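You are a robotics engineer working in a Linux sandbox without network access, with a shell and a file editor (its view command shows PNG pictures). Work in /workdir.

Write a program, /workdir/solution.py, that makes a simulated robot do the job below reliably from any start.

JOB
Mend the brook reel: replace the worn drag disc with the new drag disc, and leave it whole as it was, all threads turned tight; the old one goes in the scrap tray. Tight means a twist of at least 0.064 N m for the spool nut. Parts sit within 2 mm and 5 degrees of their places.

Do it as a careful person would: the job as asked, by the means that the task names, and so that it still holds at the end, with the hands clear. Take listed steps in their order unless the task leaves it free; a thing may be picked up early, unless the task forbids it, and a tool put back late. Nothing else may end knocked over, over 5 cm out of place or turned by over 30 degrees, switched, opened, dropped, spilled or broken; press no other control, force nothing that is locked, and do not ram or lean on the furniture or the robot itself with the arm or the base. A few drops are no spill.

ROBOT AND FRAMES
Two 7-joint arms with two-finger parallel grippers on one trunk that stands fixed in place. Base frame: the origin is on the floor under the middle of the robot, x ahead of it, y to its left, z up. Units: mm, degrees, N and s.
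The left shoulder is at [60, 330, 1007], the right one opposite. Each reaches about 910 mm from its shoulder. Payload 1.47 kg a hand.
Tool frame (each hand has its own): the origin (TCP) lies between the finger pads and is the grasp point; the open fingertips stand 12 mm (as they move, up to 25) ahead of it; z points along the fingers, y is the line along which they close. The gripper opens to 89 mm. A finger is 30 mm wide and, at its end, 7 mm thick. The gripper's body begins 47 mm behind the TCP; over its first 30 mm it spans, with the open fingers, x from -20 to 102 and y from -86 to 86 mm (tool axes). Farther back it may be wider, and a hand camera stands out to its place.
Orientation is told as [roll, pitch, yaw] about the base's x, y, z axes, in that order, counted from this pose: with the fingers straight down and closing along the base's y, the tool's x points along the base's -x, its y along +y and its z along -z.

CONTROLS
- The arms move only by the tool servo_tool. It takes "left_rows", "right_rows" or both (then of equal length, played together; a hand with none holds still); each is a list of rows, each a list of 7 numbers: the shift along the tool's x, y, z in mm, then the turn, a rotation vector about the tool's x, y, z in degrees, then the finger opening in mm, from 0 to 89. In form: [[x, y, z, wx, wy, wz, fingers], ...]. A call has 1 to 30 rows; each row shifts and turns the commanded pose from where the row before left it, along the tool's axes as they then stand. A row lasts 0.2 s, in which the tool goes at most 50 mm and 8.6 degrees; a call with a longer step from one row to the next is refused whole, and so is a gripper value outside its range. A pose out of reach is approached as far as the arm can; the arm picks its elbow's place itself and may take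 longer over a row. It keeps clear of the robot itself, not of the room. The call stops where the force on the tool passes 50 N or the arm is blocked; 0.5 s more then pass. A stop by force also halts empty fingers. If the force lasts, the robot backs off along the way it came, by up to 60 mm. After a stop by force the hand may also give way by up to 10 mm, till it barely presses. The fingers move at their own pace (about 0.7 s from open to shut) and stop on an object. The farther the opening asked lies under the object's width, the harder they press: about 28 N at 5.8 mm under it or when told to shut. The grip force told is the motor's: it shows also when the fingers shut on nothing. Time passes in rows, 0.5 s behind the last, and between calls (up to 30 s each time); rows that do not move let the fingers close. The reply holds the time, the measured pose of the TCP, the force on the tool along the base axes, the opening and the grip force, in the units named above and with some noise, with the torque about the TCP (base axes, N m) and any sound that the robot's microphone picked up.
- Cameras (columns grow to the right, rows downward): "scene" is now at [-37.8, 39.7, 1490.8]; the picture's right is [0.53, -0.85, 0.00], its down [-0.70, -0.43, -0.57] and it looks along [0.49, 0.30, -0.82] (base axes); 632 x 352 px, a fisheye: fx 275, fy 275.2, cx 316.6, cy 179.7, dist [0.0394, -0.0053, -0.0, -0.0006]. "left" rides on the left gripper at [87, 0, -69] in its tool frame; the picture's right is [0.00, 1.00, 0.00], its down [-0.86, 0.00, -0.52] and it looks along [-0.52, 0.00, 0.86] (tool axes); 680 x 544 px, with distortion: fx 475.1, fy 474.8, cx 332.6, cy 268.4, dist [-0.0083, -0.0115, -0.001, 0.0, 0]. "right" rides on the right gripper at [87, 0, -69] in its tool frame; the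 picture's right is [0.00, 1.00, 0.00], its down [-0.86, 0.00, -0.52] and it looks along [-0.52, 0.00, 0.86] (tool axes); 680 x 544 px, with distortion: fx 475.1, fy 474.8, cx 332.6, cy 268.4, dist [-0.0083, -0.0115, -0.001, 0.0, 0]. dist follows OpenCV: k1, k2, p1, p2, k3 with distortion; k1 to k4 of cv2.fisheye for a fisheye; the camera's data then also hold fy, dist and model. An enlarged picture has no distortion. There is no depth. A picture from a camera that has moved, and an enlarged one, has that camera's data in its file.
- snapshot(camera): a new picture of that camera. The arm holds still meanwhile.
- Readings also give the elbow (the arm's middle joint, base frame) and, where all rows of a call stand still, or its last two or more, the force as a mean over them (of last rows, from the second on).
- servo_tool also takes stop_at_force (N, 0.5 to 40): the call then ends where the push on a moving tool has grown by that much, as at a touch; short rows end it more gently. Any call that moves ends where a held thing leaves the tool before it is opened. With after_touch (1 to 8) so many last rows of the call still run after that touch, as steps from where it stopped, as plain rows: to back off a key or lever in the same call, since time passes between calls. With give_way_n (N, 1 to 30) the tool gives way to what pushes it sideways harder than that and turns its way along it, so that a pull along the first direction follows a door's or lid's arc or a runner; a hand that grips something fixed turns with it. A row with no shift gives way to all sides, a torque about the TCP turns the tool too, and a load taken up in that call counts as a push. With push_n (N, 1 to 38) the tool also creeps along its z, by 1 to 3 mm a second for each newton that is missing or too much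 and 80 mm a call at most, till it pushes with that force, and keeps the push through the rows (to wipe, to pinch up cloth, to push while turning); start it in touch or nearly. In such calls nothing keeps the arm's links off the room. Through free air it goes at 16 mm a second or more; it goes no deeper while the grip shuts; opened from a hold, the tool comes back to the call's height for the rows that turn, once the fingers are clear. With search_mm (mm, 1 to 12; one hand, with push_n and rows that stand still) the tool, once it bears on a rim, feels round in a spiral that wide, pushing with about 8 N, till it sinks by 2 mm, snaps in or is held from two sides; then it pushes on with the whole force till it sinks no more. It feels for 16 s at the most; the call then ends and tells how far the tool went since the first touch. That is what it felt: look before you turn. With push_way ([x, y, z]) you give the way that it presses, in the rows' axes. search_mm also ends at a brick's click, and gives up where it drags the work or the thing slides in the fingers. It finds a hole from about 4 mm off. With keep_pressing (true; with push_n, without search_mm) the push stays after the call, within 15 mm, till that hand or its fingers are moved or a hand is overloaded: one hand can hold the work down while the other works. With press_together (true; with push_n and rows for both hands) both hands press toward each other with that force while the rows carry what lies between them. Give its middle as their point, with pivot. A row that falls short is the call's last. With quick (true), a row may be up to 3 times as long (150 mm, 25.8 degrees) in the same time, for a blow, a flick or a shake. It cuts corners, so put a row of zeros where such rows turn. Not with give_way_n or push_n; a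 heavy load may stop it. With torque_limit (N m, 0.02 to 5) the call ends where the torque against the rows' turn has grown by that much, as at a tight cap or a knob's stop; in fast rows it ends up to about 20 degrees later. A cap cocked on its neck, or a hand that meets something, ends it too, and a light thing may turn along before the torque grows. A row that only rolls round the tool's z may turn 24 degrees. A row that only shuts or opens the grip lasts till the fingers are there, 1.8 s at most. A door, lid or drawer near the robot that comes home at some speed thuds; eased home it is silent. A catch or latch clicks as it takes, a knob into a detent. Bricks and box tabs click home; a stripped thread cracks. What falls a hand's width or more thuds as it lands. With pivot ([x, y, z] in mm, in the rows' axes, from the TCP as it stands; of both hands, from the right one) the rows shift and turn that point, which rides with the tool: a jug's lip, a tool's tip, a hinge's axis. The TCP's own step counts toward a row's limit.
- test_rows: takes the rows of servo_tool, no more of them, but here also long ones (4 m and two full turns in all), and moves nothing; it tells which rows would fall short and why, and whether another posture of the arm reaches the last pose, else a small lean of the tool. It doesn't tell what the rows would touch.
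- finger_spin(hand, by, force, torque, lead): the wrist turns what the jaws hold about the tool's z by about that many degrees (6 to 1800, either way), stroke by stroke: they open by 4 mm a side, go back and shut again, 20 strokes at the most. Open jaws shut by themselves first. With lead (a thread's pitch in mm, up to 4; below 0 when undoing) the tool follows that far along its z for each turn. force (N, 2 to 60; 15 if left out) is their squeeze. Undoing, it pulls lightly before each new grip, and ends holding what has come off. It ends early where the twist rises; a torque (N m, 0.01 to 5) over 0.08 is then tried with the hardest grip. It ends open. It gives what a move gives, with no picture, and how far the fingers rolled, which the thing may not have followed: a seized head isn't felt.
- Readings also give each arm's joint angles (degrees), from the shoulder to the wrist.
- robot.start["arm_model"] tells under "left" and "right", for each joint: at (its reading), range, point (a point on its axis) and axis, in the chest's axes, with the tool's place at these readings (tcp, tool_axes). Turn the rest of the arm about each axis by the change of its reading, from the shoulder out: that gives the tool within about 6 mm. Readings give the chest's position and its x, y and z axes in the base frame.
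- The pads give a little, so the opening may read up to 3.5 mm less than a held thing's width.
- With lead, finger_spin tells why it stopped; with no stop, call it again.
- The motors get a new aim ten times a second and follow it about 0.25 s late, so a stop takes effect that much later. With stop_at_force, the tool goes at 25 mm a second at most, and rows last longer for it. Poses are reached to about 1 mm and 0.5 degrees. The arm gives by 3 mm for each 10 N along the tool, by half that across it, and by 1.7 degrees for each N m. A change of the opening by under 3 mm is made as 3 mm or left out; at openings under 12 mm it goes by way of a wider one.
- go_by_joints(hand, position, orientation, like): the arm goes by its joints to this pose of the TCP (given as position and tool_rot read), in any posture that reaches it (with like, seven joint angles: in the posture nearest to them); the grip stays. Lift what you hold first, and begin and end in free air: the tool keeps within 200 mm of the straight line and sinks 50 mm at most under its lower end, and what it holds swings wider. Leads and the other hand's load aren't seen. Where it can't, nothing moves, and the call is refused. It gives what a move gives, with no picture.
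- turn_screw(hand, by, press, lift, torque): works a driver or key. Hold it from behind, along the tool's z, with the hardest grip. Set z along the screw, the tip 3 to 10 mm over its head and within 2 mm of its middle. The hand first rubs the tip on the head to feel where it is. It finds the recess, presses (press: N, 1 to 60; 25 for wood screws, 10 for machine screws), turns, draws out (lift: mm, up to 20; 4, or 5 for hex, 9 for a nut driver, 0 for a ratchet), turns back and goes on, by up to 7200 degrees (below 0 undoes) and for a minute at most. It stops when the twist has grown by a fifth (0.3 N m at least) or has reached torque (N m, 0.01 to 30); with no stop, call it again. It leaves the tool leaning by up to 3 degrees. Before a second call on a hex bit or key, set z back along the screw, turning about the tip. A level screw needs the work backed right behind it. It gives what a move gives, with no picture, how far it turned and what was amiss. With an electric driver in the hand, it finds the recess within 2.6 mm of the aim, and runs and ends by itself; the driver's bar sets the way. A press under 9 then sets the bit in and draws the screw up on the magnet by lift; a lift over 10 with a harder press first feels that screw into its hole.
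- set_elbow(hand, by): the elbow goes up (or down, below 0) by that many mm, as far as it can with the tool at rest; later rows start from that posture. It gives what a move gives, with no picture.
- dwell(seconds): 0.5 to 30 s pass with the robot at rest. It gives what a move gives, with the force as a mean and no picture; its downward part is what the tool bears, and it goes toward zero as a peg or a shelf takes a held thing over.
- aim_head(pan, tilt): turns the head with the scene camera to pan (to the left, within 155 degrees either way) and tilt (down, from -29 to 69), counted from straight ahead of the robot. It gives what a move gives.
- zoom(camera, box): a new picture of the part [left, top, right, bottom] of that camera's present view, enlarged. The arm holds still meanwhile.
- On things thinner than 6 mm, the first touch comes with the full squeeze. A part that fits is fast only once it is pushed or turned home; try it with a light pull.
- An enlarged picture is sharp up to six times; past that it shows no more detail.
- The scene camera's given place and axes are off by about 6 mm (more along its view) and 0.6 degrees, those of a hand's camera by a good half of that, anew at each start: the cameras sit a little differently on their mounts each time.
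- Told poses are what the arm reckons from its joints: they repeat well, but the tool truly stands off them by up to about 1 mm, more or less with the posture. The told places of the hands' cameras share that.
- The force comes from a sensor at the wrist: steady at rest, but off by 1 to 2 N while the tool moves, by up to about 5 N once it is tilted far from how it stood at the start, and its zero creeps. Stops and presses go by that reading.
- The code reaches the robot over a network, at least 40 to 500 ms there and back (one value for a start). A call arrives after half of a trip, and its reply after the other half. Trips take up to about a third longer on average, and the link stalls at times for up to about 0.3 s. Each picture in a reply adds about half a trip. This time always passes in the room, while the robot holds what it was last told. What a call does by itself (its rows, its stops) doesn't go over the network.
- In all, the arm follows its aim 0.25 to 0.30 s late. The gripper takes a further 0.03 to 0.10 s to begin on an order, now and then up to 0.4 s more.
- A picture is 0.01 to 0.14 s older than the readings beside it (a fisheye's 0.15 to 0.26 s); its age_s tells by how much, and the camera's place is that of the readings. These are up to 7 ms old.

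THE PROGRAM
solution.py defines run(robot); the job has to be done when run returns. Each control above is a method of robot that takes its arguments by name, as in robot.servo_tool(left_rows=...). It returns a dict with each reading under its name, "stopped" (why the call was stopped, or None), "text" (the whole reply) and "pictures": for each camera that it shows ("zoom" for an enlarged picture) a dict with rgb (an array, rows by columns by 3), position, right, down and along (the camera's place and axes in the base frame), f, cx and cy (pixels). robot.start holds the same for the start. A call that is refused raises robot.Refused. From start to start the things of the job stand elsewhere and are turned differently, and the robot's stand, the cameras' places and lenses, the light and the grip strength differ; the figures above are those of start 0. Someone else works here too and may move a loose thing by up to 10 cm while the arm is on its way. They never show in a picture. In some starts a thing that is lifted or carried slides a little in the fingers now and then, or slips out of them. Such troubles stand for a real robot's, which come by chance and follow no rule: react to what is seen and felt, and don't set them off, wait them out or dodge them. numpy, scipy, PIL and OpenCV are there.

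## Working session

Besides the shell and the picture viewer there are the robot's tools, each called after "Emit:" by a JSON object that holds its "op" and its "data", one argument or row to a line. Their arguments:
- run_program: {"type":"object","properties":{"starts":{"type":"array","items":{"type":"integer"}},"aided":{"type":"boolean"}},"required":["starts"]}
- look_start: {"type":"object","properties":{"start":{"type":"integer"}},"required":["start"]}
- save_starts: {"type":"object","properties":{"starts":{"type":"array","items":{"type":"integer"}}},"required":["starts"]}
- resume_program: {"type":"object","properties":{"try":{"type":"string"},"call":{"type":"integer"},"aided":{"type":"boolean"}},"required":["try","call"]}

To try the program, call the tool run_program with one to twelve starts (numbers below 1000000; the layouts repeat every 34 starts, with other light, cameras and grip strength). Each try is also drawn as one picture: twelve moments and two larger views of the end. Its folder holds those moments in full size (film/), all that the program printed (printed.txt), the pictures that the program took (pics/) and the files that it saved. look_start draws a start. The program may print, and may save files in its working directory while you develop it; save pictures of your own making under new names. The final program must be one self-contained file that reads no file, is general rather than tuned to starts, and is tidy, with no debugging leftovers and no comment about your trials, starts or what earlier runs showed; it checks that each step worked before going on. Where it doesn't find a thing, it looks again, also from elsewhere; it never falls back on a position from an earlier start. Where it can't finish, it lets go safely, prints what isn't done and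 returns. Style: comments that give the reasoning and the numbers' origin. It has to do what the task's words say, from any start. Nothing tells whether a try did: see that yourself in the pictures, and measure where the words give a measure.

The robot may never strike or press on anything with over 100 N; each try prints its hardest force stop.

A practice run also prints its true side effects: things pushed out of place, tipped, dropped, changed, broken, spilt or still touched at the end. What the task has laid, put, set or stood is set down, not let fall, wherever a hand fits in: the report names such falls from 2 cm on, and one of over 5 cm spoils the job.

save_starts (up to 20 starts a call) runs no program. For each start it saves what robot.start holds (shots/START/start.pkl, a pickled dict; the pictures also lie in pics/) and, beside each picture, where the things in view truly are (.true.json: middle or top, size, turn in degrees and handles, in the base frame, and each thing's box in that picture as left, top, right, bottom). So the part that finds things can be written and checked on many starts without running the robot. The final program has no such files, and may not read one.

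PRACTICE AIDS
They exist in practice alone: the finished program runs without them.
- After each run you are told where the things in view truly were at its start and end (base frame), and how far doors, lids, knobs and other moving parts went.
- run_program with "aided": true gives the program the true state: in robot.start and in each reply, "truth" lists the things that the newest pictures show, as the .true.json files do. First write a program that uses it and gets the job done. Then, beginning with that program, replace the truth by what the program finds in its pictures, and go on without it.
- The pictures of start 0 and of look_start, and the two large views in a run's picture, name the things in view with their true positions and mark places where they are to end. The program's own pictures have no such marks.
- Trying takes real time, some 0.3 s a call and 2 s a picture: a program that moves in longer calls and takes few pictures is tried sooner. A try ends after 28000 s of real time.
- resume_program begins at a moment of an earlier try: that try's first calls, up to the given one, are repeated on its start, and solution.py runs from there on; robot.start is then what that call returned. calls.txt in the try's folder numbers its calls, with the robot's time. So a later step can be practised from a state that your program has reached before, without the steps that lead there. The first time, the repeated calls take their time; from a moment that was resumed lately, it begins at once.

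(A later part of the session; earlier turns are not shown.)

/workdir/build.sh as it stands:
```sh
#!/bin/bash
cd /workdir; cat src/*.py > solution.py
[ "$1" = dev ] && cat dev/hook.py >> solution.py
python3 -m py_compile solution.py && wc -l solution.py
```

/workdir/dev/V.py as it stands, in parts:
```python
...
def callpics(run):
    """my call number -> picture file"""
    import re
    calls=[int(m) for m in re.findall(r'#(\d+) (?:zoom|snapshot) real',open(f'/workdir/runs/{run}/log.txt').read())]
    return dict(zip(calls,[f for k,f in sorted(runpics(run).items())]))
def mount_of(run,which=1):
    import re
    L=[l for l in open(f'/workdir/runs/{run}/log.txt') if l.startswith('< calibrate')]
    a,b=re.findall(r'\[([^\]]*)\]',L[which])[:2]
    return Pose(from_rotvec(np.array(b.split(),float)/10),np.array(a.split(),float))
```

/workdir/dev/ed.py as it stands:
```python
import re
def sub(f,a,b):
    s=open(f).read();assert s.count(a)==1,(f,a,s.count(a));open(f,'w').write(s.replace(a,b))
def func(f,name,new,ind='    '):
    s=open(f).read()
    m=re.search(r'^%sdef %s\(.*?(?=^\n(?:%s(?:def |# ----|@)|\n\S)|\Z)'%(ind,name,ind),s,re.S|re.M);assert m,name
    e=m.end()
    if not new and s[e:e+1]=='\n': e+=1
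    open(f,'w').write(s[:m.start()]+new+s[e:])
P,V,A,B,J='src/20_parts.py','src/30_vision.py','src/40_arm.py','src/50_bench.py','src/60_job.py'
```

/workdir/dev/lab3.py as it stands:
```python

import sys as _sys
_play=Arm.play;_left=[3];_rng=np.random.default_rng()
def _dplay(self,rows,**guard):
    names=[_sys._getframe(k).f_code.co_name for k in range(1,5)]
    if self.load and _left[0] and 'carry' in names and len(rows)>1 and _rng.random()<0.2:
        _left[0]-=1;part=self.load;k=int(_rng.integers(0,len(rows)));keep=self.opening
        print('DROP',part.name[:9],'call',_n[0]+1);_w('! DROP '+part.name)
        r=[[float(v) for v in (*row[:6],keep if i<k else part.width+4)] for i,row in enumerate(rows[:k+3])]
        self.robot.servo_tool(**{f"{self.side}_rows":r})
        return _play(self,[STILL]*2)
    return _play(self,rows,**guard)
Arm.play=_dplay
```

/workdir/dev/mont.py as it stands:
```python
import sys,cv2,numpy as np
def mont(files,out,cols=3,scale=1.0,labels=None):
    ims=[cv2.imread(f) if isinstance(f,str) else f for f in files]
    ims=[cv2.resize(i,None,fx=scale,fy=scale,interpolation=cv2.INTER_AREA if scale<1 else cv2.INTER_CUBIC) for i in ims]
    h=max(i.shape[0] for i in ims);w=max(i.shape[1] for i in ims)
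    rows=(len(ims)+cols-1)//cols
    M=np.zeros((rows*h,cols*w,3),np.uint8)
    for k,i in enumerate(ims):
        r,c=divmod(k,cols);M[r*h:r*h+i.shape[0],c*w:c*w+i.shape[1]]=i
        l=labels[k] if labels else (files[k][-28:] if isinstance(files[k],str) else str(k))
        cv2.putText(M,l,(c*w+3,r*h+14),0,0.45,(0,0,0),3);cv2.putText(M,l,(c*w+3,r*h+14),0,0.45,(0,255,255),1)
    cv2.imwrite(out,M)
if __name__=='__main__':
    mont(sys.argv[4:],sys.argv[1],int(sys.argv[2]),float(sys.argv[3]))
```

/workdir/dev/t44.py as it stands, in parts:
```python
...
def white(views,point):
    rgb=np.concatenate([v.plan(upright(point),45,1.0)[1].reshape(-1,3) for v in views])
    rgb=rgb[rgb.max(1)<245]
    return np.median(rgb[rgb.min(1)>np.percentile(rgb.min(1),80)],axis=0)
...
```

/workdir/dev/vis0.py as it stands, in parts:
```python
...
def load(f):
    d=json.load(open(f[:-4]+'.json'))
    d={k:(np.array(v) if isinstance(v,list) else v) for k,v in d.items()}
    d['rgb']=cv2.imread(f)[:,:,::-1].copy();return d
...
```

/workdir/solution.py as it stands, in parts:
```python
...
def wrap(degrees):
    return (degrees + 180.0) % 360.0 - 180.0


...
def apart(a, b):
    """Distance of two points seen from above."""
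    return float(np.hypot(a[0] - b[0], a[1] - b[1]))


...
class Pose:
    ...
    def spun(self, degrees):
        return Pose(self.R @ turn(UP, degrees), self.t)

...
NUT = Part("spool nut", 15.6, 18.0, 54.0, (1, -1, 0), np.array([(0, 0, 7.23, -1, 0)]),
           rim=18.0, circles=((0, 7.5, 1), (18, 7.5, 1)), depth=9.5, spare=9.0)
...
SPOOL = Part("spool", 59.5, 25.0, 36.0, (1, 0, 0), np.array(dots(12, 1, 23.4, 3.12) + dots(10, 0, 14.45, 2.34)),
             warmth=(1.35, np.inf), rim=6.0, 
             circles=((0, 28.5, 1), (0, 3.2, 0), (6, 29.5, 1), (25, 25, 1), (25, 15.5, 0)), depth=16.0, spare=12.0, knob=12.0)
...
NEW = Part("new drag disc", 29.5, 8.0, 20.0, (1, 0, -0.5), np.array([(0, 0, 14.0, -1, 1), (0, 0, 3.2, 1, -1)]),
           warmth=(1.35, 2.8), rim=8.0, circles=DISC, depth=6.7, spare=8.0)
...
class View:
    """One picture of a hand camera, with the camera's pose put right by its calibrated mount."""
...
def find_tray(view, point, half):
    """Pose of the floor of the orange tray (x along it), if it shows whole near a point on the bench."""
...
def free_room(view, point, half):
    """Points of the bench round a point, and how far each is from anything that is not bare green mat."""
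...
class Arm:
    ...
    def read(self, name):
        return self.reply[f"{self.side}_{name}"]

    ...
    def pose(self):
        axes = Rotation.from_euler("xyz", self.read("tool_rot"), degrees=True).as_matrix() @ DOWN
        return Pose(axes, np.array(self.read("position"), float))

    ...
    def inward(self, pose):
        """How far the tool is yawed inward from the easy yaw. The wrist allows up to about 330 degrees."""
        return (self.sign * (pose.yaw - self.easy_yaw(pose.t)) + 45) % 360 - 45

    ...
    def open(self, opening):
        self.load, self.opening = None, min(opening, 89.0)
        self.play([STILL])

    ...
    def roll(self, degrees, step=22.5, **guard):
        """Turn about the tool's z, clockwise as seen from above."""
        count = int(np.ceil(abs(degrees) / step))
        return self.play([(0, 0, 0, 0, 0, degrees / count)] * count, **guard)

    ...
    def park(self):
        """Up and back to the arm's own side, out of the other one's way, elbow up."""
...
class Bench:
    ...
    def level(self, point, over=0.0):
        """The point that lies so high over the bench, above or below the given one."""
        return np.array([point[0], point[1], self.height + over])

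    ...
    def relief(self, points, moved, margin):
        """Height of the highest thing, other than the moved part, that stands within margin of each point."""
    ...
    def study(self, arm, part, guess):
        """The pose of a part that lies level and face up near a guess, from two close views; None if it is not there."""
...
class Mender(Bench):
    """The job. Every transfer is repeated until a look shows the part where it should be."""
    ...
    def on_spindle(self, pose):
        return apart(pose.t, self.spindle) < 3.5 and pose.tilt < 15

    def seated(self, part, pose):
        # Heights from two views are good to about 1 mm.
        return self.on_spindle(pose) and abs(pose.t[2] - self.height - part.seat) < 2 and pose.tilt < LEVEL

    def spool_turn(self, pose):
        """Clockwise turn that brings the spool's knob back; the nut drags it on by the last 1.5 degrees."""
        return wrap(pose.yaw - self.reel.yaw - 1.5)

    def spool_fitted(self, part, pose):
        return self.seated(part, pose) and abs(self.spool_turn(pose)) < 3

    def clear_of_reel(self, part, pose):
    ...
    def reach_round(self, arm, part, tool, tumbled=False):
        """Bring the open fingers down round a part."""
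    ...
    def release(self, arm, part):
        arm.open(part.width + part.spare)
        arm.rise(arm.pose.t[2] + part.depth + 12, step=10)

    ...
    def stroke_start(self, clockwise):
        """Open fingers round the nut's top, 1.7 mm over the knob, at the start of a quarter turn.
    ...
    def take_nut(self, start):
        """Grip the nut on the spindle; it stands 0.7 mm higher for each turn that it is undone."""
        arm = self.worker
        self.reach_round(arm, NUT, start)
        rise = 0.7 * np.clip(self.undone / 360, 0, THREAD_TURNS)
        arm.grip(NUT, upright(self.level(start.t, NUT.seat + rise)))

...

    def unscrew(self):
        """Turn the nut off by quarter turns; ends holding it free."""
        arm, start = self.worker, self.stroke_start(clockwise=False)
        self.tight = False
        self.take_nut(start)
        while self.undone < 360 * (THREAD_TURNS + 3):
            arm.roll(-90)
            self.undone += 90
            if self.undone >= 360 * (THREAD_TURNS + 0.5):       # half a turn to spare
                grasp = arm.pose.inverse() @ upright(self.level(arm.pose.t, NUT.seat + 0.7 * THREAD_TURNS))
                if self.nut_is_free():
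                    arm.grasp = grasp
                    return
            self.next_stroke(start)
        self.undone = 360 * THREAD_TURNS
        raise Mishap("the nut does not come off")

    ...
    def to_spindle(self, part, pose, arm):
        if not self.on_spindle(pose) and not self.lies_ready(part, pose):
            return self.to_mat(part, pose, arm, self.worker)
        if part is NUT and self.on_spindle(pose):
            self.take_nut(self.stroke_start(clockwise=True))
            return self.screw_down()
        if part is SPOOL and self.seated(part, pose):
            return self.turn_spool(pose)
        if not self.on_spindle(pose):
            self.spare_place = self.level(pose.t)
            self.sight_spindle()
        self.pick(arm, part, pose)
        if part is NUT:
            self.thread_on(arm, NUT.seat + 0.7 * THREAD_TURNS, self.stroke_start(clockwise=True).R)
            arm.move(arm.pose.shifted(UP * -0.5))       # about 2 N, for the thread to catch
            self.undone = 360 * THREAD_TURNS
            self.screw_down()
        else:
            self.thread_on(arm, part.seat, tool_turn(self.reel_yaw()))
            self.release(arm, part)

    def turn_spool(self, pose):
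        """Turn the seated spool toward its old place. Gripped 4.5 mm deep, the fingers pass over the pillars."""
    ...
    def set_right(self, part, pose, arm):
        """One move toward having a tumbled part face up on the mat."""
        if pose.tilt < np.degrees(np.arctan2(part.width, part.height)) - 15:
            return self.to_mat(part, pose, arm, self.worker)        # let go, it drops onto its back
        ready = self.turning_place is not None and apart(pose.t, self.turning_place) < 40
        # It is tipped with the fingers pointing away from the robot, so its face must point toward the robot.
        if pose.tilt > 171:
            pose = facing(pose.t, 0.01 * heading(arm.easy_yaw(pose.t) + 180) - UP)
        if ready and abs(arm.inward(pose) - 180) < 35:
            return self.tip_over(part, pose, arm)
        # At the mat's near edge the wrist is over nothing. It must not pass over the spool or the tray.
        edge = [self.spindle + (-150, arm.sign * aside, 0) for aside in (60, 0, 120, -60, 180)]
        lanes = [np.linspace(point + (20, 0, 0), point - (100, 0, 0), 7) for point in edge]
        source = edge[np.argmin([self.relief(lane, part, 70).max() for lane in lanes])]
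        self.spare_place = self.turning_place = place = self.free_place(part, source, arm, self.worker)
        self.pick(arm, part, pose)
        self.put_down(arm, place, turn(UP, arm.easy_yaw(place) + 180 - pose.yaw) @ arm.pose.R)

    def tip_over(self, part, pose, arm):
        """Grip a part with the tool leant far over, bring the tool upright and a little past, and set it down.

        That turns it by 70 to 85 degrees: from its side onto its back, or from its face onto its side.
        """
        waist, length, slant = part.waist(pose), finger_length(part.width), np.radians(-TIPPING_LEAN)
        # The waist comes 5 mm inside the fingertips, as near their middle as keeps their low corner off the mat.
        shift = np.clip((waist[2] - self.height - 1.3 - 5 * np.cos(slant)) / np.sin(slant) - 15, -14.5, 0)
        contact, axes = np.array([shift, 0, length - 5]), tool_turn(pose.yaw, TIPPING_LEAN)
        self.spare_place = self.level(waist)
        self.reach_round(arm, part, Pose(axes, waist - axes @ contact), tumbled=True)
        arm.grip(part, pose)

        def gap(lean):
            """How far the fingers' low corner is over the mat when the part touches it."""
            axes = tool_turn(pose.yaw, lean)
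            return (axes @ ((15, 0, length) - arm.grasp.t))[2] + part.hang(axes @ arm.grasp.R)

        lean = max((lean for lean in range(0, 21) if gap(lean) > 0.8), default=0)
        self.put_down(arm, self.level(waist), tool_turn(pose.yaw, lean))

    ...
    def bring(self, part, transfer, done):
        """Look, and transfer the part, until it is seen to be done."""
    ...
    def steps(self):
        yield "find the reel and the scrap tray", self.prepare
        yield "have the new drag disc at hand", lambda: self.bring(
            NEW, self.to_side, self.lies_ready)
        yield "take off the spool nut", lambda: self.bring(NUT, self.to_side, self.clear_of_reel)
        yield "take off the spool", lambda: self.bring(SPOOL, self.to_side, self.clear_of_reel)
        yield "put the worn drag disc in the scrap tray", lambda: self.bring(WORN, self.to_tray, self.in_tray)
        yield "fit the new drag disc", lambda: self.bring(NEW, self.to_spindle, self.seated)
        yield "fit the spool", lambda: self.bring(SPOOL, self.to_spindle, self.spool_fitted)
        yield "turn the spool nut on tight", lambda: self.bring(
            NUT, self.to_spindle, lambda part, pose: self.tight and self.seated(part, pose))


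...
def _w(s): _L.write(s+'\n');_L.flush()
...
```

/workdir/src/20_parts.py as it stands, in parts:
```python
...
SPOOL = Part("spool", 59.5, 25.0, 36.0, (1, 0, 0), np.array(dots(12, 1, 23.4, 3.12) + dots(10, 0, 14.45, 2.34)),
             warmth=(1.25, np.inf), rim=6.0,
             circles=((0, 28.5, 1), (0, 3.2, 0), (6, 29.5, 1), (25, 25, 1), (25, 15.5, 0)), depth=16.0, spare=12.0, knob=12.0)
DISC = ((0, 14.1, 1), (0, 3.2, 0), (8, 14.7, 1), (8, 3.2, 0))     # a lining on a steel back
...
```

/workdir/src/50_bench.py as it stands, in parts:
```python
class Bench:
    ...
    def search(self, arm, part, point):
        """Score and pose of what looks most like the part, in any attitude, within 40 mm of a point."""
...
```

```bash
cd /workdir; python3 - <<'EOF'
exec(open('dev/ed.py').read())
sub(P,"""             warmth=(1.25, np.inf), rim=6.0,
             circles=((0, 28.5, 1), (0, 3.2, 0), (6, 29.5, 1), (25, 25, 1), (25, 15.5, 0)), depth=16.0, spare=12.0, knob=12.0)""",
"""             warmth=(1.25, np.inf), rim=6.0, depth=16.0, spare=12.0, knob=12.0,
             circles=((0, 29.1, 1), (0, 3.2, 0), (7.5, 29.7, 1), (25, 25.7, 1), (25, 16.7, 0)))""")
sub(J,'''        """Clockwise turn that brings the spool's knob back; the nut drags it on by the last 1.5 degrees."""
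        return wrap(pose.yaw - self.reel.yaw - 1.5)

    def spool_fitted(self, part, pose):
        return self.seated(part, pose) and abs(self.spool_turn(pose)) < 3
''','''        """Clockwise turn that brings the spool's knob back; the nut drags it on by the last degree."""
        return wrap(pose.yaw - self.reel.yaw - 1)

    def spool_fitted(self, part, pose):
        return self.seated(part, pose) and abs(self.spool_turn(pose)) < 2.2

    def nut_fitted(self, part, pose):
        """Tight and right down, and it has not dragged the spool round by the 5 degrees that the job allows."""
        if not (self.tight and self.seated(part, pose)):
            return False
        self.places[SPOOL] = self.study(self.worker, SPOOL, self.reel) or self.reel
        return abs(wrap(self.places[SPOOL].yaw - self.reel.yaw)) < 4
''')
sub(J,'''        if part is NUT and self.on_spindle(pose):
            self.take_nut(self.stroke_start(clockwise=True))
''','''        if part is NUT and self.on_spindle(pose):
            if self.tight:      # and yet not fitted, so the spool is out of its place
                self.slacken()
                self.turn_spool(self.places[SPOOL])
            self.take_nut(self.stroke_start(clockwise=True))
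''')
sub(J,'''    def unscrew(self):''','''    def slacken(self):
        self.tight = False
        self.take_nut(self.stroke_start(clockwise=False))
        self.worker.roll(-90)
        self.undone = 90.0
        self.release(self.worker, NUT)

    def unscrew(self):''')
sub(J,'''lambda: self.bring(
            NUT, self.to_spindle, lambda part, pose: self.tight and self.seated(part, pose))''','''lambda: self.bring(NUT, self.to_spindle, self.nut_fitted)''')
sub(J,'''lambda: self.bring(
            NEW, self.to_side, self.lies_ready)''','''lambda: self.bring(NEW, self.to_side, self.lies_ready)''')
sub(J,'''        if ready and abs(arm.inward(pose) - 180) < 35:
            return self.tip_over(part, pose, arm)
''','''        if ready and abs(arm.inward(pose) - 180) < 35:
            self.turning_place = None       # if it fails here, another place is tried
            self.tip_over(part, pose, arm)
            self.turning_place = pose.t
            return
''')
sub(J,'''        source = edge[np.argmin([self.relief(lane, part, 70).max() for lane in lanes])]
''','''        source = edge[np.argmin([self.relief(lane, part, 70).max() + self.doubt * self.random.random()
                                 for lane in lanes])]
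''')
sub(J,'''        self.spare_place = self.level(waist)
        self.reach_round(''','''        self.spare_place = self.level(waist)
        arm.park()      # from that posture the shoulder and the forearm have room to turn
        self.reach_round(''')
EOF
cat > dev/t47.py <<'EOF'
exec(open('/workdir/dev/V.py').read())
import re
W=pickle.load(open('dev/white.pkl','rb'));n=0;bad=0;ra=[]
for run in sorted({k[0] for k in W}):
    L=open(f'/workdir/runs/{run}/log.txt').read().split('\n');c=callpics(run);worker=[l for l in L if l.startswith('> sight_spool')][0].split()[2]
    for i,l in enumerate(L):
        m=re.match(r'< find_tray \[(.*?)\].*= P\(([-\d.]+) ([-\d.]+)',l)
        if m:
            k=[int(x[1]) for q in L[i-3:i] for x in [re.match(r'    #(\d+) snap',q)] if x][-1];f=c[k];w=1 if worker in f else 2
            g=W[run,w].mean()/W[run,w];v=View(load(f),mount_of(run,w),g);pt=np.array(m[1].split(),float)
            t=find_tray(v,pt,280);n+=1
            if t is None or apart(t.t,(float(m[2]),float(m[3])))>3: bad+=1;print(run,k,None if t is None else t.t,m[2],m[3])
            ra.append((free_room(v,pt,220)[1]>20).sum()/max((free_room(View(load(f),mount_of(run,w)),pt,220)[1]>20).sum(),1))
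print(n,bad,np.percentile(ra,[0,5,50,95,100]))
EOF
python3 dev/t47.py
cat >> dev/lab3.py <<'EOF'
_sd=Mender.spool_fitted;_once=[_rng.random()<0.4]
def _sf(self,part,pose):
    ok=_sd(self,part,pose)
    if ok and _once[0]:
        _once[0]=False;print('TWIST');_w('! TWIST');self.turn_spool(pose.spun(_rng.choice([-9,9])))
    return ok
Mender.spool_fitted=_sf
EOF
./build.sh dev; cat dev/lab3.py >> solution.py; python3 -c "import ast;ast.parse(open('solution.py').read())"
```

```text
96 0 [0.99 1.   1.   1.   1.  ]
1524 solution.py
```

Emit:
{"op": "run_program", "data": {
  "starts": [46,48,56,37,54,44,69,67,43,39],
  "aided": true
}}

```text
start 46: the program ran to its end; ended at 949 s after 486 calls; force stops 0; side effects: none; picture: runs/024_start46/film.png
truly, at the start (base frame, mm): new drag disc middle [743.0, -44.0, 734.0], turned -157.0 degrees; reel spool middle [710.0, 95.0, 759.0], turned -130.0 degrees; spool nut middle [710.0, 95.0, 775.0], turned -90.0 degrees; scrap tray top [662.0, 316.0, 734.0], turned -68.0 degrees; scrap tray middle [662.0, 316.0, 741.0], turned -68.0 degrees; exhaust header middle [616.0, -255.0, 745.0], turned -80.0 degrees
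truly, at the end (base frame, mm): reel spool middle [710.0, 95.0, 759.0], turned -130.0 degrees; spool nut middle [710.0, 95.0, 775.0], turned 157.0 degrees; worn drag disc middle [664.0, 317.0, 738.0], turned -78.0 degrees; scrap tray top [662.0, 316.0, 734.0], turned -68.0 degrees; wind deflector middle [615.0, -334.0, 739.0], turned -104.0 degrees; exhaust header middle [616.0, -255.0, 745.0], turned -80.0 degrees; small wing middle [608.0, -420.0, 738.0], turned -95.0 degrees; scrap tray middle [662.0, 316.0, 741.0], turned -68.0 degrees; paste tub middle [610.0, 490.0, 746.0], turned -78.0 degrees; racing seat middle [700.0, -325.0, 747.0], turned -100.0 degrees; roll cage middle [700.0, -240.0, 753.0], turned -85.0 degrees; fuel tank middle [700.0, -410.0, 737.0], turned -82.0 degrees; leader packet middle [700.0, 484.0, 744.0], turned -98.0 degrees; thin wheel middle [795.0, -327.0, 751.0], turned -90.0 degrees; thin wheel middle [795.0, -399.0, 751.0], turned -90.0 degrees; parachute pack middle [795.0, -240.0, 739.0], turned -75.0 degrees
truly, parts that move: brown carton right bottom flap turns from 90 (shut) to 0 (open) degrees: -0 at the start, -0 to -0 on the way, -0 at the end; brown carton right wall turns from 90 (shut) to 0 (open) degrees: 2 at the start, 2 to 2 on the way, 2 at the end; brown carton right top flap turns from 90 (shut) to 0 (open) degrees: -0 at the start, -0 to -0 on the way, -0 at the end
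DROP spool nut call 132
Trying again: the spool nut is not in the fingers.
DROP spool nut call 191
Trying again: the spool nut is not in the fingers.
DROP worn drag call 328
Trying again: the worn drag disc is not in the fingers.
The reel is mended.
real s 1693 cpu 52

start 48: the program ran to its end; ended at 649 s after 416 calls; force stops 0; side effects: none; picture: runs/024_start48/film.png
truly, at the start (base frame, mm): new drag disc middle [796.0, 181.0, 734.0], turned 164.0 degrees; reel spool middle [710.0, 95.0, 759.0], turned -130.0 degrees; spool nut middle [710.0, 95.0, 775.0], turned -90.0 degrees; scrap tray top [648.0, 231.0, 734.0], turned -76.0 degrees; exhaust header middle [616.0, -255.0, 745.0], turned -80.0 degrees; roll cage middle [700.0, -240.0, 753.0], turned -85.0 degrees; reel frame middle [716.0, 95.0, 754.0], turned -90.0 degrees; wind deflector middle [615.0, -334.0, 739.0], turned -104.0 degrees; parachute pack middle [795.0, -240.0, 739.0], turned -75.0 degrees; racing seat middle [700.0, -325.0, 747.0], turned -100.0 degrees; thin wheel middle [795.0, -327.0, 751.0], turned -90.0 degrees; scrap tray middle [648.0, 231.0, 741.0], turned -76.0 degrees
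truly, at the end (base frame, mm): new drag disc middle [711.0, 95.0, 746.0], turned 164.0 degrees; reel spool middle [711.0, 95.0, 759.0], turned -127.0 degrees; spool nut middle [711.0, 95.0, 775.0], turned 165.0 degrees; worn drag disc middle [647.0, 232.0, 738.0], turned -130.0 degrees; scrap tray top [648.0, 231.0, 734.0], turned -76.0 degrees; wind deflector middle [615.0, -334.0, 739.0], turned -104.0 degrees; exhaust header middle [616.0, -255.0, 745.0], turned -80.0 degrees; small wing middle [608.0, -420.0, 738.0], turned -95.0 degrees; paste tub middle [610.0, 490.0, 746.0], turned -78.0 degrees; scrap tray middle [648.0, 231.0, 741.0], turned -76.0 degrees; racing seat middle [700.0, -325.0, 747.0], turned -100.0 degrees; roll cage middle [700.0, -240.0, 753.0], turned -85.0 degrees; fuel tank middle [700.0, -410.0, 737.0], turned -82.0 degrees; leader packet middle [700.0, 484.0, 744.0], turned -98.0 degrees; thin wheel middle [795.0, -327.0, 751.0], turned -90.0 degrees; thin wheel middle [795.0, -399.0, 751.0], turned -90.0 degrees
truly, parts that move: brown carton right bottom flap turns from 90 (shut) to 0 (open) degrees: -0 at the start, -0 to -0 on the way, -0 at the end
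DROP worn drag call 168
Trying again: the worn drag disc is not in the fingers.
DROP worn drag call 185
Trying again: the worn drag disc is not in the fingers.
DROP new drag  call 255
Trying again: the new drag disc is not in the fingers.
TWIST
The reel is mended.
real s 1383 cpu 28

start 56: the program ran to its end; ended at 600 s after 310 calls; force stops 0; side effects: none; picture: runs/024_start56/film.png
truly, at the start (base frame, mm): new drag disc middle [725.0, -209.0, 734.0], turned 38.0 degrees; reel spool middle [710.0, -55.0, 759.0], turned -130.0 degrees; spool nut middle [710.0, -55.0, 775.0], turned -90.0 degrees; scrap tray top [627.0, 130.0, 734.0], turned -58.0 degrees; scrap tray middle [627.0, 130.0, 741.0], turned -58.0 degrees; paste tub middle [610.0, 340.0, 746.0], turned -78.0 degrees; leader packet middle [700.0, 334.0, 744.0], turned -98.0 degrees; exhaust header middle [616.0, -405.0, 745.0], turned -80.0 degrees
truly, at the end (base frame, mm): reel spool middle [710.0, -54.0, 759.0], turned -134.0 degrees; spool nut middle [710.0, -55.0, 775.0], turned 77.0 degrees; worn drag disc middle [629.0, 131.0, 738.0], turned -64.0 degrees; scrap tray top [627.0, 130.0, 734.0], turned -58.0 degrees; paste tub middle [610.0, 340.0, 746.0], turned -78.0 degrees; exhaust header middle [616.0, -405.0, 745.0], turned -80.0 degrees; wind deflector middle [615.0, -484.0, 739.0], turned -104.0 degrees; leader packet middle [700.0, 334.0, 744.0], turned -98.0 degrees; roll cage middle [700.0, -390.0, 753.0], turned -85.0 degrees; brown carton back bottom flap middle [604.0, 540.0, 741.0], turned to 0.0 degrees (shut 90.0, open 0.0); scrap tray middle [627.0, 130.0, 741.0], turned -58.0 degrees; racing seat middle [700.0, -475.0, 747.0], turned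 -100.0 degrees; small wing middle [608.0, -570.0, 738.0], turned -95.0 degrees; brown carton back wall middle [685.0, 540.0, 741.0], turned to 178.0 degrees (shut 90.0, open 0.0); fuel tank middle [700.0, -560.0, 737.0], turned -82.0 degrees; nymph case middle [800.0, 338.0, 743.0], turned -84.0 degrees
truly, parts that move: brown carton right bottom flap turns from 90 (shut) to 0 (open) degrees: -0 at the start, -0 to -0 on the way, -0 at the end; brown carton back bottom flap turns from 90 (shut) to 0 (open) degrees: 0 at the start, 0 to 0 on the way, 0 at the end; brown carton right wall turns from 90 (shut) to 0 (open) degrees: 2 at the start, 2 to 2 on the way, 2 at the end; brown carton back wall turns from 90 (shut) to 0 (open) degrees: 178 at the start, 178 to 178 on the way, 178 at the end; brown carton right top flap turns from 90 (shut) to 0 (open) degrees: -0 at the start, -0 to -0 on the way, -0 at the end; brown carton back top flap turns from 90 (shut) to 0 (open) degrees: 0 at the start, 0 to 0 on the way, 0 at the end
The reel is mended.
real s 1252 cpu 18

start 37: the program ran to its end; ended at 1996 s after 959 calls; force stops 0; side effects: none; picture: runs/024_start37/film.png
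truly, at the start (base frame, mm): new drag disc middle [555.0, -106.0, 734.0], turned 72.0 degrees; reel spool middle [710.0, -55.0, 759.0], turned -130.0 degrees; spool nut middle [710.0, -55.0, 775.0], turned -90.0 degrees; scrap tray top [694.0, 175.0, 734.0], turned -89.0 degrees; exhaust header middle [616.0, -405.0, 745.0], turned -80.0 degrees; paste tub middle [610.0, 340.0, 746.0], turned -78.0 degrees; scrap tray middle [694.0, 175.0, 741.0], turned -89.0 degrees; roll cage middle [700.0, -390.0, 753.0], turned -85.0 degrees; wind deflector middle [615.0, -484.0, 739.0], turned -104.0 degrees; leader packet middle [700.0, 334.0, 744.0], turned -98.0 degrees
truly, at the end (base frame, mm): new drag disc middle [596.0, -117.0, 745.0], turned 97.0 degrees; reel spool middle [710.0, -157.0, 748.0], turned -139.0 degrees; spool nut middle [636.0, -54.0, 739.0], turned 93.0 degrees; worn drag disc middle [696.0, 175.0, 738.0], turned -71.0 degrees; scrap tray top [694.0, 175.0, 734.0], turned -89.0 degrees; paste tub middle [610.0, 340.0, 746.0], turned -78.0 degrees; exhaust header middle [616.0, -405.0, 745.0], turned -80.0 degrees; wind deflector middle [615.0, -484.0, 739.0], turned -104.0 degrees; leader packet middle [700.0, 334.0, 744.0], turned -98.0 degrees; brown carton right bottom flap middle [608.0, 510.0, 734.0], turned to -0.0 degrees (shut 90.0, open 0.0); roll cage middle [700.0, -390.0, 753.0], turned -85.0 degrees; brown carton back bottom flap middle [604.0, 540.0, 741.0], turned to 0.0 degrees (shut 90.0, open 0.0); racing seat middle [700.0, -475.0, 747.0], turned -100.0 degrees; scrap tray middle [694.0, 175.0, 741.0], turned -89.0 degrees; small wing middle [608.0, -570.0, 738.0], turned -95.0 degrees; brown carton right wall middle [685.0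, 510.0, 734.0], turned to 2.0 degrees (shut 90.0, open 0.0)
truly, parts that move: brown carton right bottom flap turns from 90 (shut) to 0 (open) degrees: -0 at the start, -0 to -0 on the way, -0 at the end; brown carton back bottom flap turns from 90 (shut) to 0 (open) degrees: 0 at the start, 0 to 0 on the way, 0 at the end; brown carton right wall turns from 90 (shut) to 0 (open) degrees: 2 at the start, 2 to 2 on the way, 2 at the end; brown carton back wall turns from 90 (shut) to 0 (open) degrees: 178 at the start, 178 to 178 on the way, 178 at the end; brown carton right top flap turns from 90 (shut) to 0 (open) degrees: -0 at the start, -0 to -0 on the way, -0 at the end; brown carton back top flap turns from 90 (shut) to 0 (open) degrees: 0 at the start, 0 to 0 on the way, 0 at the end
DROP worn drag call 154
Trying again: the worn drag disc is not in the fingers.
DROP new drag  call 218
Trying again: the new drag disc is not in the fingers.
Trying again: the new drag disc is not in the fingers.
Trying again: the new drag disc is not in the fingers.
Trying again: the new drag disc is not in the fingers.
Trying again: the new drag disc is not in the fingers.
Trying again: the new drag disc is not in the fingers.
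Trying again: the new drag disc is not in the fingers.
Trying again: the new drag disc is not in the fingers.
Trying again: the new drag disc is not in the fingers.
Trying again: the new drag disc is not in the fingers.
Trying again: the new drag disc is not in the fingers.
DROP new drag  call 911
Trying again: the new drag disc is not in the fingers.
Trying again: the new drag disc is not in the fingers.
Stopped: the new drag disc could not be brought to its place. Not done: fit the new drag disc; fit the spool; turn the spool nut on tight.
real s 3708 cpu 210

start 54: the program ran to its end; ended at 687 s after 436 calls; force stops 0; side effects: none; picture: runs/024_start54/film.png
truly, at the start (base frame, mm): new drag disc middle [733.0, -207.0, 734.0], turned -42.0 degrees; reel spool middle [710.0, -55.0, 759.0], turned -130.0 degrees; spool nut middle [710.0, -55.0, 775.0], turned -90.0 degrees; scrap tray top [630.0, 71.0, 734.0], turned -104.0 degrees; scrap tray middle [630.0, 71.0, 741.0], turned -104.0 degrees; paste tub middle [610.0, 340.0, 746.0], turned -78.0 degrees; exhaust header middle [616.0, -405.0, 745.0], turned -80.0 degrees; reel frame middle [716.0, -55.0, 754.0], turned -90.0 degrees
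truly, at the end (base frame, mm): new drag disc middle [710.0, -55.0, 746.0], turned -30.0 degrees; reel spool middle [710.0, -55.0, 759.0], turned -129.0 degrees; spool nut middle [710.0, -55.0, 775.0], turned 79.0 degrees; worn drag disc middle [631.0, 73.0, 738.0], turned -69.0 degrees; scrap tray top [630.0, 71.0, 734.0], turned -104.0 degrees; paste tub middle [610.0, 340.0, 746.0], turned -78.0 degrees; exhaust header middle [616.0, -405.0, 745.0], turned -80.0 degrees; wind deflector middle [615.0, -484.0, 739.0], turned -104.0 degrees; leader packet middle [700.0, 334.0, 744.0], turned -98.0 degrees; roll cage middle [700.0, -390.0, 753.0], turned -85.0 degrees; brown carton back bottom flap middle [604.0, 540.0, 741.0], turned to 0.0 degrees (shut 90.0, open 0.0); racing seat middle [700.0, -475.0, 747.0], turned -100.0 degrees; small wing middle [608.0, -570.0, 738.0], turned -95.0 degrees; brown carton back wall middle [685.0, 540.0, 741.0], turned to 178.0 degrees (shut 90.0, open 0.0); scrap tray middle [630.0, 71.0, 741.0], turned -104.0 degrees; fuel tank middle [700.0, -560.0, 737.0], turned -82.0 degrees
truly, parts that move: brown carton right bottom flap turns from 90 (shut) to 0 (open) degrees: -0 at the start, -0 to -0 on the way, -0 at the end; brown carton back bottom flap turns from 90 (shut) to 0 (open) degrees: 0 at the start, 0 to 0 on the way, 0 at the end; brown carton right wall turns from 90 (shut) to 0 (open) degrees: 2 at the start, 2 to 2 on the way, 2 at the end; brown carton back wall turns from 90 (shut) to 0 (open) degrees: 178 at the start, 178 to 178 on the way, 178 at the end; brown carton right top flap turns from 90 (shut) to 0 (open) degrees: -0 at the start, -0 to -0 on the way, -0 at the end
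DROP spool call 128
Trying again: the spool is not in the fingers.
DROP worn drag call 172
Trying again: the worn drag disc is not in the fingers.
DROP new drag  call 254
Trying again: the new drag disc is not in the fingers.
TWIST
The reel is mended.
real s 1365 cpu 35

start 44: the program ran to its end; ended at 544 s after 353 calls; force stops 0; side effects: none; picture: runs/024_start44/film.png
truly, at the start (base frame, mm): new drag disc middle [627.0, 170.0, 734.0], turned -175.0 degrees; reel spool middle [710.0, 45.0, 759.0], turned -130.0 degrees; spool nut middle [710.0, 45.0, 775.0], turned -90.0 degrees; scrap tray top [662.0, -88.0, 734.0], turned -176.0 degrees; scrap tray middle [662.0, -88.0, 741.0], turned -176.0 degrees; exhaust header middle [616.0, -305.0, 745.0], turned -80.0 degrees; paste tub middle [610.0, 440.0, 746.0], turned -78.0 degrees; roll cage middle [700.0, -290.0, 753.0], turned -85.0 degrees; reel frame middle [716.0, 45.0, 754.0], turned -90.0 degrees
truly, at the end (base frame, mm): new drag disc middle [710.0, 45.0, 746.0], turned -174.0 degrees; reel spool middle [710.0, 45.0, 759.0], turned -129.0 degrees; spool nut middle [710.0, 45.0, 775.0], turned -170.0 degrees; worn drag disc middle [663.0, -87.0, 738.0], turned -111.0 degrees; scrap tray top [662.0, -88.0, 734.0], turned -176.0 degrees; exhaust header middle [616.0, -305.0, 745.0], turned -80.0 degrees; wind deflector middle [615.0, -384.0, 739.0], turned -104.0 degrees; paste tub middle [610.0, 440.0, 746.0], turned -78.0 degrees; small wing middle [608.0, -470.0, 738.0], turned -95.0 degrees; roll cage middle [700.0, -290.0, 753.0], turned -85.0 degrees; racing seat middle [700.0, -375.0, 747.0], turned -100.0 degrees; leader packet middle [700.0, 434.0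, 744.0], turned -98.0 degrees; fuel tank middle [700.0, -460.0, 737.0], turned -82.0 degrees; scrap tray middle [662.0, -88.0, 741.0], turned -176.0 degrees; thin wheel middle [795.0, -377.0, 751.0], turned -90.0 degrees; parachute pack middle [795.0, -290.0, 739.0], turned -75.0 degrees
truly, parts that move: brown carton right bottom flap turns from 90 (shut) to 0 (open) degrees: -0 at the start, -0 to -0 on the way, -0 at the end; brown carton back bottom flap turns from 90 (shut) to 0 (open) degrees: 0 at the start, 0 to 0 on the way, 0 at the end; brown carton right wall turns from 90 (shut) to 0 (open) degrees: 2 at the start, 2 to 2 on the way, 2 at the end
DROP spool call 127
Trying again: the spool is not in the fingers.
DROP worn drag call 171
Trying again: the worn drag disc is not in the fingers.
DROP worn drag call 191
Trying again: the worn drag disc is not in the fingers.
The reel is mended.
real s 1148 cpu 19

start 69: the program ran to its end; ended at 680 s after 442 calls; force stops 0; side effects: none; picture: runs/024_start69/film.png
truly, at the start (base frame, mm): new drag disc middle [637.0, -114.0, 734.0], turned 142.0 degrees; reel spool middle [710.0, 45.0, 759.0], turned -130.0 degrees; spool nut middle [710.0, 45.0, 775.0], turned -90.0 degrees; scrap tray top [733.0, 200.0, 734.0], turned -91.0 degrees; exhaust header middle [616.0, -305.0, 745.0], turned -80.0 degrees; wind deflector middle [615.0, -384.0, 739.0], turned -104.0 degrees; roll cage middle [700.0, -290.0, 753.0], turned -85.0 degrees; paste tub middle [610.0, 440.0, 746.0], turned -78.0 degrees; scrap tray middle [733.0, 200.0, 741.0], turned -91.0 degrees; racing seat middle [700.0, -375.0, 747.0], turned -100.0 degrees; small wing middle [608.0, -470.0, 738.0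], turned -95.0 degrees; reel frame middle [716.0, 45.0, 754.0], turned -90.0 degrees
truly, at the end (base frame, mm): reel spool middle [710.0, 45.0, 759.0], turned -127.0 degrees; spool nut middle [710.0, 45.0, 775.0], turned -80.0 degrees; worn drag disc middle [734.0, 202.0, 738.0], turned -84.0 degrees; scrap tray top [733.0, 200.0, 734.0], turned -91.0 degrees; exhaust header middle [616.0, -305.0, 745.0], turned -80.0 degrees; wind deflector middle [615.0, -384.0, 739.0], turned -104.0 degrees; paste tub middle [610.0, 440.0, 746.0], turned -78.0 degrees; small wing middle [608.0, -470.0, 738.0], turned -95.0 degrees; roll cage middle [700.0, -290.0, 753.0], turned -85.0 degrees; racing seat middle [700.0, -375.0, 747.0], turned -100.0 degrees; leader packet middle [700.0, 434.0, 744.0], turned -98.0 degrees; fuel tank middle [700.0, -460.0, 737.0], turned -82.0 degrees; scrap tray middle [733.0, 200.0, 741.0], turned -91.0 degrees; thin wheel middle [795.0, -377.0, 751.0], turned -90.0 degrees; parachute pack middle [795.0, -290.0, 739.0], turned -75.0 degrees; brown carton back bottom flap middle [604.0, 640.0, 741.0], turned to 0.0 degrees (shut 90.0, open 0.0)
truly, parts that move: brown carton back bottom flap turns from 90 (shut) to 0 (open) degrees: 0 at the start, 0 to 0 on the way, 0 at the end; brown carton right wall turns from 90 (shut) to 0 (open) degrees: 2 at the start, 2 to 2 on the way, 2 at the end
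Trying again: the new drag disc is not in the fingers.
DROP spool nut call 124
Trying again: the spool nut is not in the fingers.
DROP spool nut call 158
Trying again: the spool nut is not in the fingers.
DROP spool nut call 190
Trying again: the spool nut is not in the fingers.
The reel is mended.
real s 1395 cpu 50

start 67: the program ran to its end; ended at 586 s after 339 calls; force stops 0; side effects: none; picture: runs/024_start67/film.png
truly, at the start (base frame, mm): new drag disc middle [604.0, -104.0, 734.0], turned -21.0 degrees; reel spool middle [710.0, -155.0, 759.0], turned -130.0 degrees; spool nut middle [710.0, -155.0, 775.0], turned -90.0 degrees; scrap tray top [652.0, 61.0, 734.0], turned -107.0 degrees; paste tub middle [610.0, 240.0, 746.0], turned -78.0 degrees; scrap tray middle [652.0, 61.0, 741.0], turned -107.0 degrees; leader packet middle [700.0, 234.0, 744.0], turned -98.0 degrees; brown carton right bottom flap middle [608.0, 410.0, 734.0], turned to -0.0 degrees (shut 90.0, open 0.0)
truly, at the end (base frame, mm): new drag disc middle [604.0, -104.0, 734.0], turned -21.0 degrees; reel spool middle [614.0, -279.0, 760.0], turned -9.0 degrees; spool nut middle [636.0, -157.0, 739.0], turned 91.0 degrees; worn drag disc middle [711.0, -155.0, 746.0], turned -102.0 degrees; scrap tray top [652.0, 61.0, 734.0], turned -107.0 degrees; paste tub middle [610.0, 240.0, 746.0], turned -78.0 degrees; brown carton right bottom flap middle [608.0, 410.0, 734.0], turned to -0.0 degrees (shut 90.0, open 0.0); brown carton back bottom flap middle [604.0, 440.0, 741.0], turned to 0.0 degrees (shut 90.0, open 0.0); exhaust header middle [616.0, -505.0, 745.0], turned -80.0 degrees; brown carton right wall middle [685.0, 410.0, 734.0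], turned to 2.0 degrees (shut 90.0, open 0.0); brown carton back wall middle [685.0, 440.0, 741.0], turned to 178.0 degrees (shut 90.0, open 0.0); leader packet middle [700.0, 234.0, 744.0], turned -98.0 degrees; roll cage middle [700.0, -490.0, 753.0], turned -85.0 degrees; brown carton front bottom flap middle [604.0, 580.0, 732.0], turned to 0.0 degrees (shut 90.0, open 0.0); wind deflector middle [615.0, -584.0, 739.0], turned -104.0 degrees; reel frame middle [718.0, -155.0, 754.0], turned -91.0 degrees
truly, parts that move: brown carton right bottom flap turns from 90 (shut) to 0 (open) degrees: -0 at the start, -0 to -0 on the way, -0 at the end; brown carton back bottom flap turns from 90 (shut) to 0 (open) degrees: 0 at the start, 0 to 0 on the way, 0 at the end; brown carton right wall turns from 90 (shut) to 0 (open) degrees: 2 at the start, 2 to 2 on the way, 2 at the end; brown carton back wall turns from 90 (shut) to 0 (open) degrees: 178 at the start, 178 to 178 on the way, 178 at the end; brown carton front bottom flap turns from 90 (shut) to 0 (open) degrees: 0 at the start, 0 to 0 on the way, 0 at the end; brown carton left bottom flap turns from 90 (shut) to 0 (open) degrees: 0 at the start, 0 to 0 on the way, 0 at the end; brown carton back top flap turns from 90 (shut) to 0 (open) degrees: 0 at the start, 0 to 0 on the way, 0 at the end; brown carton left wall turns from 90 (shut) to 0 (open) degrees: 2 at the start, 2 to 2 on the way, 2 at the end
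DROP spool call 133
Trying again: the spool is not in the fingers.
Trying again: the spool is not in the fingers.
Stopped: the spool was not found. Not done: take off the spool; put the worn drag disc in the scrap tray; fit the new drag disc; fit the spool; turn the spool nut on tight.
real s 1194 cpu 77

start 43: the program ran to its end; ended at 700 s after 438 calls; force stops 0; side effects: none; picture: runs/024_start43/film.png
truly, at the start (base frame, mm): new drag disc middle [598.0, -115.0, 734.0], turned -79.0 degrees; reel spool middle [710.0, 45.0, 759.0], turned -130.0 degrees; spool nut middle [710.0, 45.0, 775.0], turned -90.0 degrees; scrap tray top [611.0, 190.0, 734.0], turned -124.0 degrees; exhaust header middle [616.0, -305.0, 745.0], turned -80.0 degrees; roll cage middle [700.0, -290.0, 753.0], turned -85.0 degrees; wind deflector middle [615.0, -384.0, 739.0], turned -104.0 degrees; racing seat middle [700.0, -375.0, 747.0], turned -100.0 degrees; parachute pack middle [795.0, -290.0, 739.0], turned -75.0 degrees; thin wheel middle [795.0, -377.0, 751.0], turned -90.0 degrees; small wing middle [608.0, -470.0, 738.0], turned -95.0 degrees; fuel tank middle [700.0, -460.0, 737.0], turned -82.0 degrees; thin wheel middle [795.0, -449.0, 751.0], turned -90.0 degrees; scrap tray middle [611.0, 190.0, 741.0], turned -124.0 degrees; reel frame middle [716.0, 45.0, 754.0], turned -90.0 degrees; paste tub middle [610.0, 440.0, 746.0], turned -78.0 degrees
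truly, at the end (base frame, mm): reel spool middle [710.0, 45.0, 759.0], turned -129.0 degrees; spool nut middle [711.0, 45.0, 775.0], turned -29.0 degrees; worn drag disc middle [613.0, 192.0, 738.0], turned -88.0 degrees; scrap tray top [611.0, 190.0, 734.0], turned -124.0 degrees; exhaust header middle [616.0, -305.0, 745.0], turned -80.0 degrees; wind deflector middle [615.0, -384.0, 739.0], turned -104.0 degrees; paste tub middle [610.0, 440.0, 746.0], turned -78.0 degrees; small wing middle [608.0, -470.0, 738.0], turned -95.0 degrees; scrap tray middle [611.0, 190.0, 741.0], turned -124.0 degrees; roll cage middle [700.0, -290.0, 753.0], turned -85.0 degrees; racing seat middle [700.0, -375.0, 747.0], turned -100.0 degrees; leader packet middle [700.0, 434.0, 744.0], turned -98.0 degrees; fuel tank middle [700.0, -460.0, 737.0], turned -82.0 degrees; thin wheel middle [795.0, -377.0, 751.0], turned -90.0 degrees; parachute pack middle [795.0, -290.0, 739.0], turned -75.0 degrees; brown carton back bottom flap middle [604.0, 640.0, 741.0], turned to 0.0 degrees (shut 90.0, open 0.0)
truly, parts that move: brown carton right bottom flap turns from 90 (shut) to 0 (open) degrees: -0 at the start, -0 to -0 on the way, -0 at the end; brown carton back bottom flap turns from 90 (shut) to 0 (open) degrees: 0 at the start, 0 to 0 on the way, 0 at the end; brown carton right wall turns from 90 (shut) to 0 (open) degrees: 2 at the start, 2 to 2 on the way, 2 at the end
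DROP spool nut call 106
Trying again: the spool nut is not in the fingers.
DROP spool nut call 150
Trying again: the spool nut is not in the fingers.
DROP spool nut call 185
Trying again: the spool nut is not in the fingers.
The reel is mended.
real s 1467 cpu 54

start 39: the program ran to its end; ended at 1343 s after 759 calls; force stops 0; side effects: none; picture: runs/024_start39/film.png
truly, at the start (base frame, mm): new drag disc middle [710.0, -101.0, 734.0], turned 159.0 degrees; reel spool middle [710.0, 45.0, 759.0], turned -130.0 degrees; spool nut middle [710.0, 45.0, 775.0], turned -90.0 degrees; scrap tray top [623.0, 172.0, 734.0], turned -66.0 degrees; exhaust header middle [616.0, -305.0, 745.0], turned -80.0 degrees; scrap tray middle [623.0, 172.0, 741.0], turned -66.0 degrees; wind deflector middle [615.0, -384.0, 739.0], turned -104.0 degrees; roll cage middle [700.0, -290.0, 753.0], turned -85.0 degrees; paste tub middle [610.0, 440.0, 746.0], turned -78.0 degrees; racing seat middle [700.0, -375.0, 747.0], turned -100.0 degrees; small wing middle [608.0, -470.0, 738.0], turned -95.0 degrees; reel frame middle [716.0, 45.0, 754.0], turned -90.0 degrees
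truly, at the end (base frame, mm): new drag disc middle [710.0, 45.0, 746.0], turned -139.0 degrees; reel spool middle [709.0, 45.0, 759.0], turned -129.0 degrees; spool nut middle [710.0, 45.0, 775.0], turned -171.0 degrees; worn drag disc middle [626.0, 173.0, 738.0], turned -91.0 degrees; scrap tray top [624.0, 172.0, 734.0], turned -66.0 degrees; exhaust header middle [616.0, -305.0, 745.0], turned -80.0 degrees; wind deflector middle [615.0, -384.0, 739.0], turned -104.0 degrees; paste tub middle [610.0, 440.0, 746.0], turned -78.0 degrees; small wing middle [608.0, -470.0, 738.0], turned -95.0 degrees; scrap tray middle [624.0, 172.0, 741.0], turned -66.0 degrees; roll cage middle [700.0, -290.0, 753.0], turned -85.0 degrees; racing seat middle [700.0, -375.0, 747.0], turned -100.0 degrees; leader packet middle [700.0, 434.0, 744.0], turned -98.0 degrees; fuel tank middle [700.0, -460.0, 737.0], turned -82.0 degrees; thin wheel middle [795.0, -377.0, 751.0], turned -90.0 degrees; parachute pack middle [795.0, -290.0, 739.0], turned -75.0 degrees
truly, parts that move: brown carton right bottom flap turns from 90 (shut) to 0 (open) degrees: -0 at the start, -0 to -0 on the way, -0 at the end; brown carton back bottom flap turns from 90 (shut) to 0 (open) degrees: 0 at the start, 0 to 0 on the way, 0 at the end; brown carton right wall turns from 90 (shut) to 0 (open) degrees: 2 at the start, 2 to 2 on the way, 2 at the end; brown carton back wall turns from 90 (shut) to 0 (open) degrees: 178 at the start, 178 to 178 on the way, 178 at the end; brown carton back top flap turns from 90 (shut) to 0 (open) degrees: 0 at the start, 0 to 0 on the way, 0 at the end; brown carton right top flap turns from 90 (shut) to 0 (open) degrees: -0 at the start, -0 to -0 on the way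, -0 at the end; brown carton front bottom flap turns from 90 (shut) to 0 (open) degrees: 0 at the start, 0 to 0 on the way, 0 at the end
Trying again: the new drag disc is not in the fingers.
DROP spool call 173
Trying again: the spool is not in the fingers.
TWIST
The reel is mended.
real s 2564 cpu 135
```

```bash
cd /workdir; cat > dev/res.py <<'EOF'
import sys,re
# rescue story: res.py run part [max]
L=open(f'runs/{sys.argv[1]}/log.txt').read().split('\n');name={'new':'new drag disc','worn':'worn drag disc','nut':'spool nut','spool':'reel spool'}[sys.argv[2]];n=0;T='';out=[];on=False
for i,l in enumerate(L):
    m=re.match(r'    #(\d+)',l)
    if m:n=m[1]
    k=re.search(name+r' (-?\d[-\d ]*)',l) if 'TRUE' in l else None
    if k:T=k[1]
    if l.startswith('!'):on=True
    if not on: continue
    if l.startswith('!') and not L[i-1].startswith('!'): out.append(f'{n} {l[:60]}')
    elif re.match(r'> (tip_over|to_mat|to_spindle|turn_spool|slacken)',l): out.append(f'{n} {l.split()[1]}')
    elif l.startswith('< locate ') : out.append(f'{n} loc {l[12:]} TRUE {T}')
    elif re.match(r'< search  = .0.[4-9]',l): out.append(f'{n}  s {l[12:]}')
    elif l.startswith('< plan_grip'): out.append(f'{n}  plan {l[15:]}')
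print('\n'.join(out[:int(sys.argv[3]) if len(sys.argv)>3 else 40]))
EOF
python3 dev/res.py 024_start37 new 44 | tail -34; echo; python3 dev/res.py 024_start67 spool 30
```

```text
211  plan P(555.7 -106.2 757.0 y10.3 t180.0)
217 ! DROP new drag disc
219 ! carry Mishap('the new drag disc is not in the fingers')
231  s [0.50 P(717.4 -85.9 741.9 y90.6 t126.5)]
276  s [0.40 P(822.5 -329.0 746.7 y-89.3 t73.6)]
284  s [0.43 P(720.0 8.6 759.5 y90.1 t108.9)]
290  s [0.51 P(694.2 -50.2 754.7 y58.5 t90.8)]
320  s [0.46 P(731.5 -362.5 777.0 y-89.4 t95.5)]
344 loc P(694.2 -50.2 754.7 y58.5 t90.8) TRUE 692 -54 754 -32 90
347  plan P(686.3 -60.5 786.0 y-130.2 t180.0)
351 ! pick Mishap('the new drag disc is not in the fingers')
363  s [0.53 P(717.5 -86.2 741.5 y90.2 t125.1)]
363 loc P(717.5 -86.2 741.5 y90.2 t125.1) TRUE 692 -53 754 -38 90
365  plan P(717.6 -94.5 772.0 y-88.7 t180.0)
370 ! pick Mishap('the new drag disc is not in the fingers')
388  s [0.51 P(716.6 -84.8 743.2 y90.7 t126.5)]
436  s [0.53 P(694.8 -49.7 754.7 y51.5 t90.5)]
436 loc P(694.8 -49.7 754.7 y51.5 t90.5) TRUE 692 -53 754 -38 90
438  plan P(685.4 -58.6 786.0 y-140.2 t180.0)
443 ! pick Mishap('the new drag disc is not in the fingers')
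457  s [0.50 P(717.2 -86.0 741.6 y90.3 t125.7)]
520  s [0.54 P(695.2 -49.8 754.6 y48.5 t90.5)]
520 loc P(695.2 -49.8 754.6 y48.5 t90.5) TRUE 692 -53 754 -42 90
522  plan P(685.6 -58.5 786.0 y-140.2 t180.0)
527 ! pick Mishap('the new drag disc is not in the fingers')
541  s [0.53 P(717.3 -86.2 741.3 y90.3 t125.5)]
541 loc P(717.3 -86.2 741.3 y90.3 t125.5) TRUE 693 -54 754 -43 90
543  plan P(717.4 -94.4 772.0 y-88.7 t180.0)
547 ! pick Mishap('the new drag disc is not in the fingers')
559  s [0.47 P(695.5 -51.0 754.3 y47.9 t91.0)]
565  s [0.54 P(717.3 -85.8 741.6 y90.2 t125.9)]
565 loc P(717.3 -85.8 741.6 y90.2 t125.9) TRUE 693 -54 754 -43 90
567  plan P(717.5 -94.1 772.0 y-88.6 t180.0)
571 ! pick Mishap('the new drag disc is not in the fingers')

132 ! DROP spool
134 ! carry Mishap('the spool is not in the fingers')
144 loc P(709.8 -157.6 766.2 y-127.2 t0.0) TRUE 710 -156 759 -127 0
144 to_mat
154 ! carry Mishap('the spool is not in the fingers')
166  s [0.64 P(706.4 -282.7 738.3 y120.9 t166.3)]
166 loc P(706.4 -282.7 738.3 y120.9 t166.3) TRUE 708 -283 743 121 166
168  plan P(706.8 -283.3 752.8 y-64.8 t180.0)
188  s [0.66 P(605.4 -277.4 737.8 y173.2 t166.5)]
188 loc P(605.4 -277.4 737.8 y173.2 t166.5) TRUE 607 -276 743 172 166
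188 tip_over
213  s [0.42 P(607.6 -279.8 762.1 y173.5 t75.6)]
337 ! locate Stuck('the spool was not found')
```

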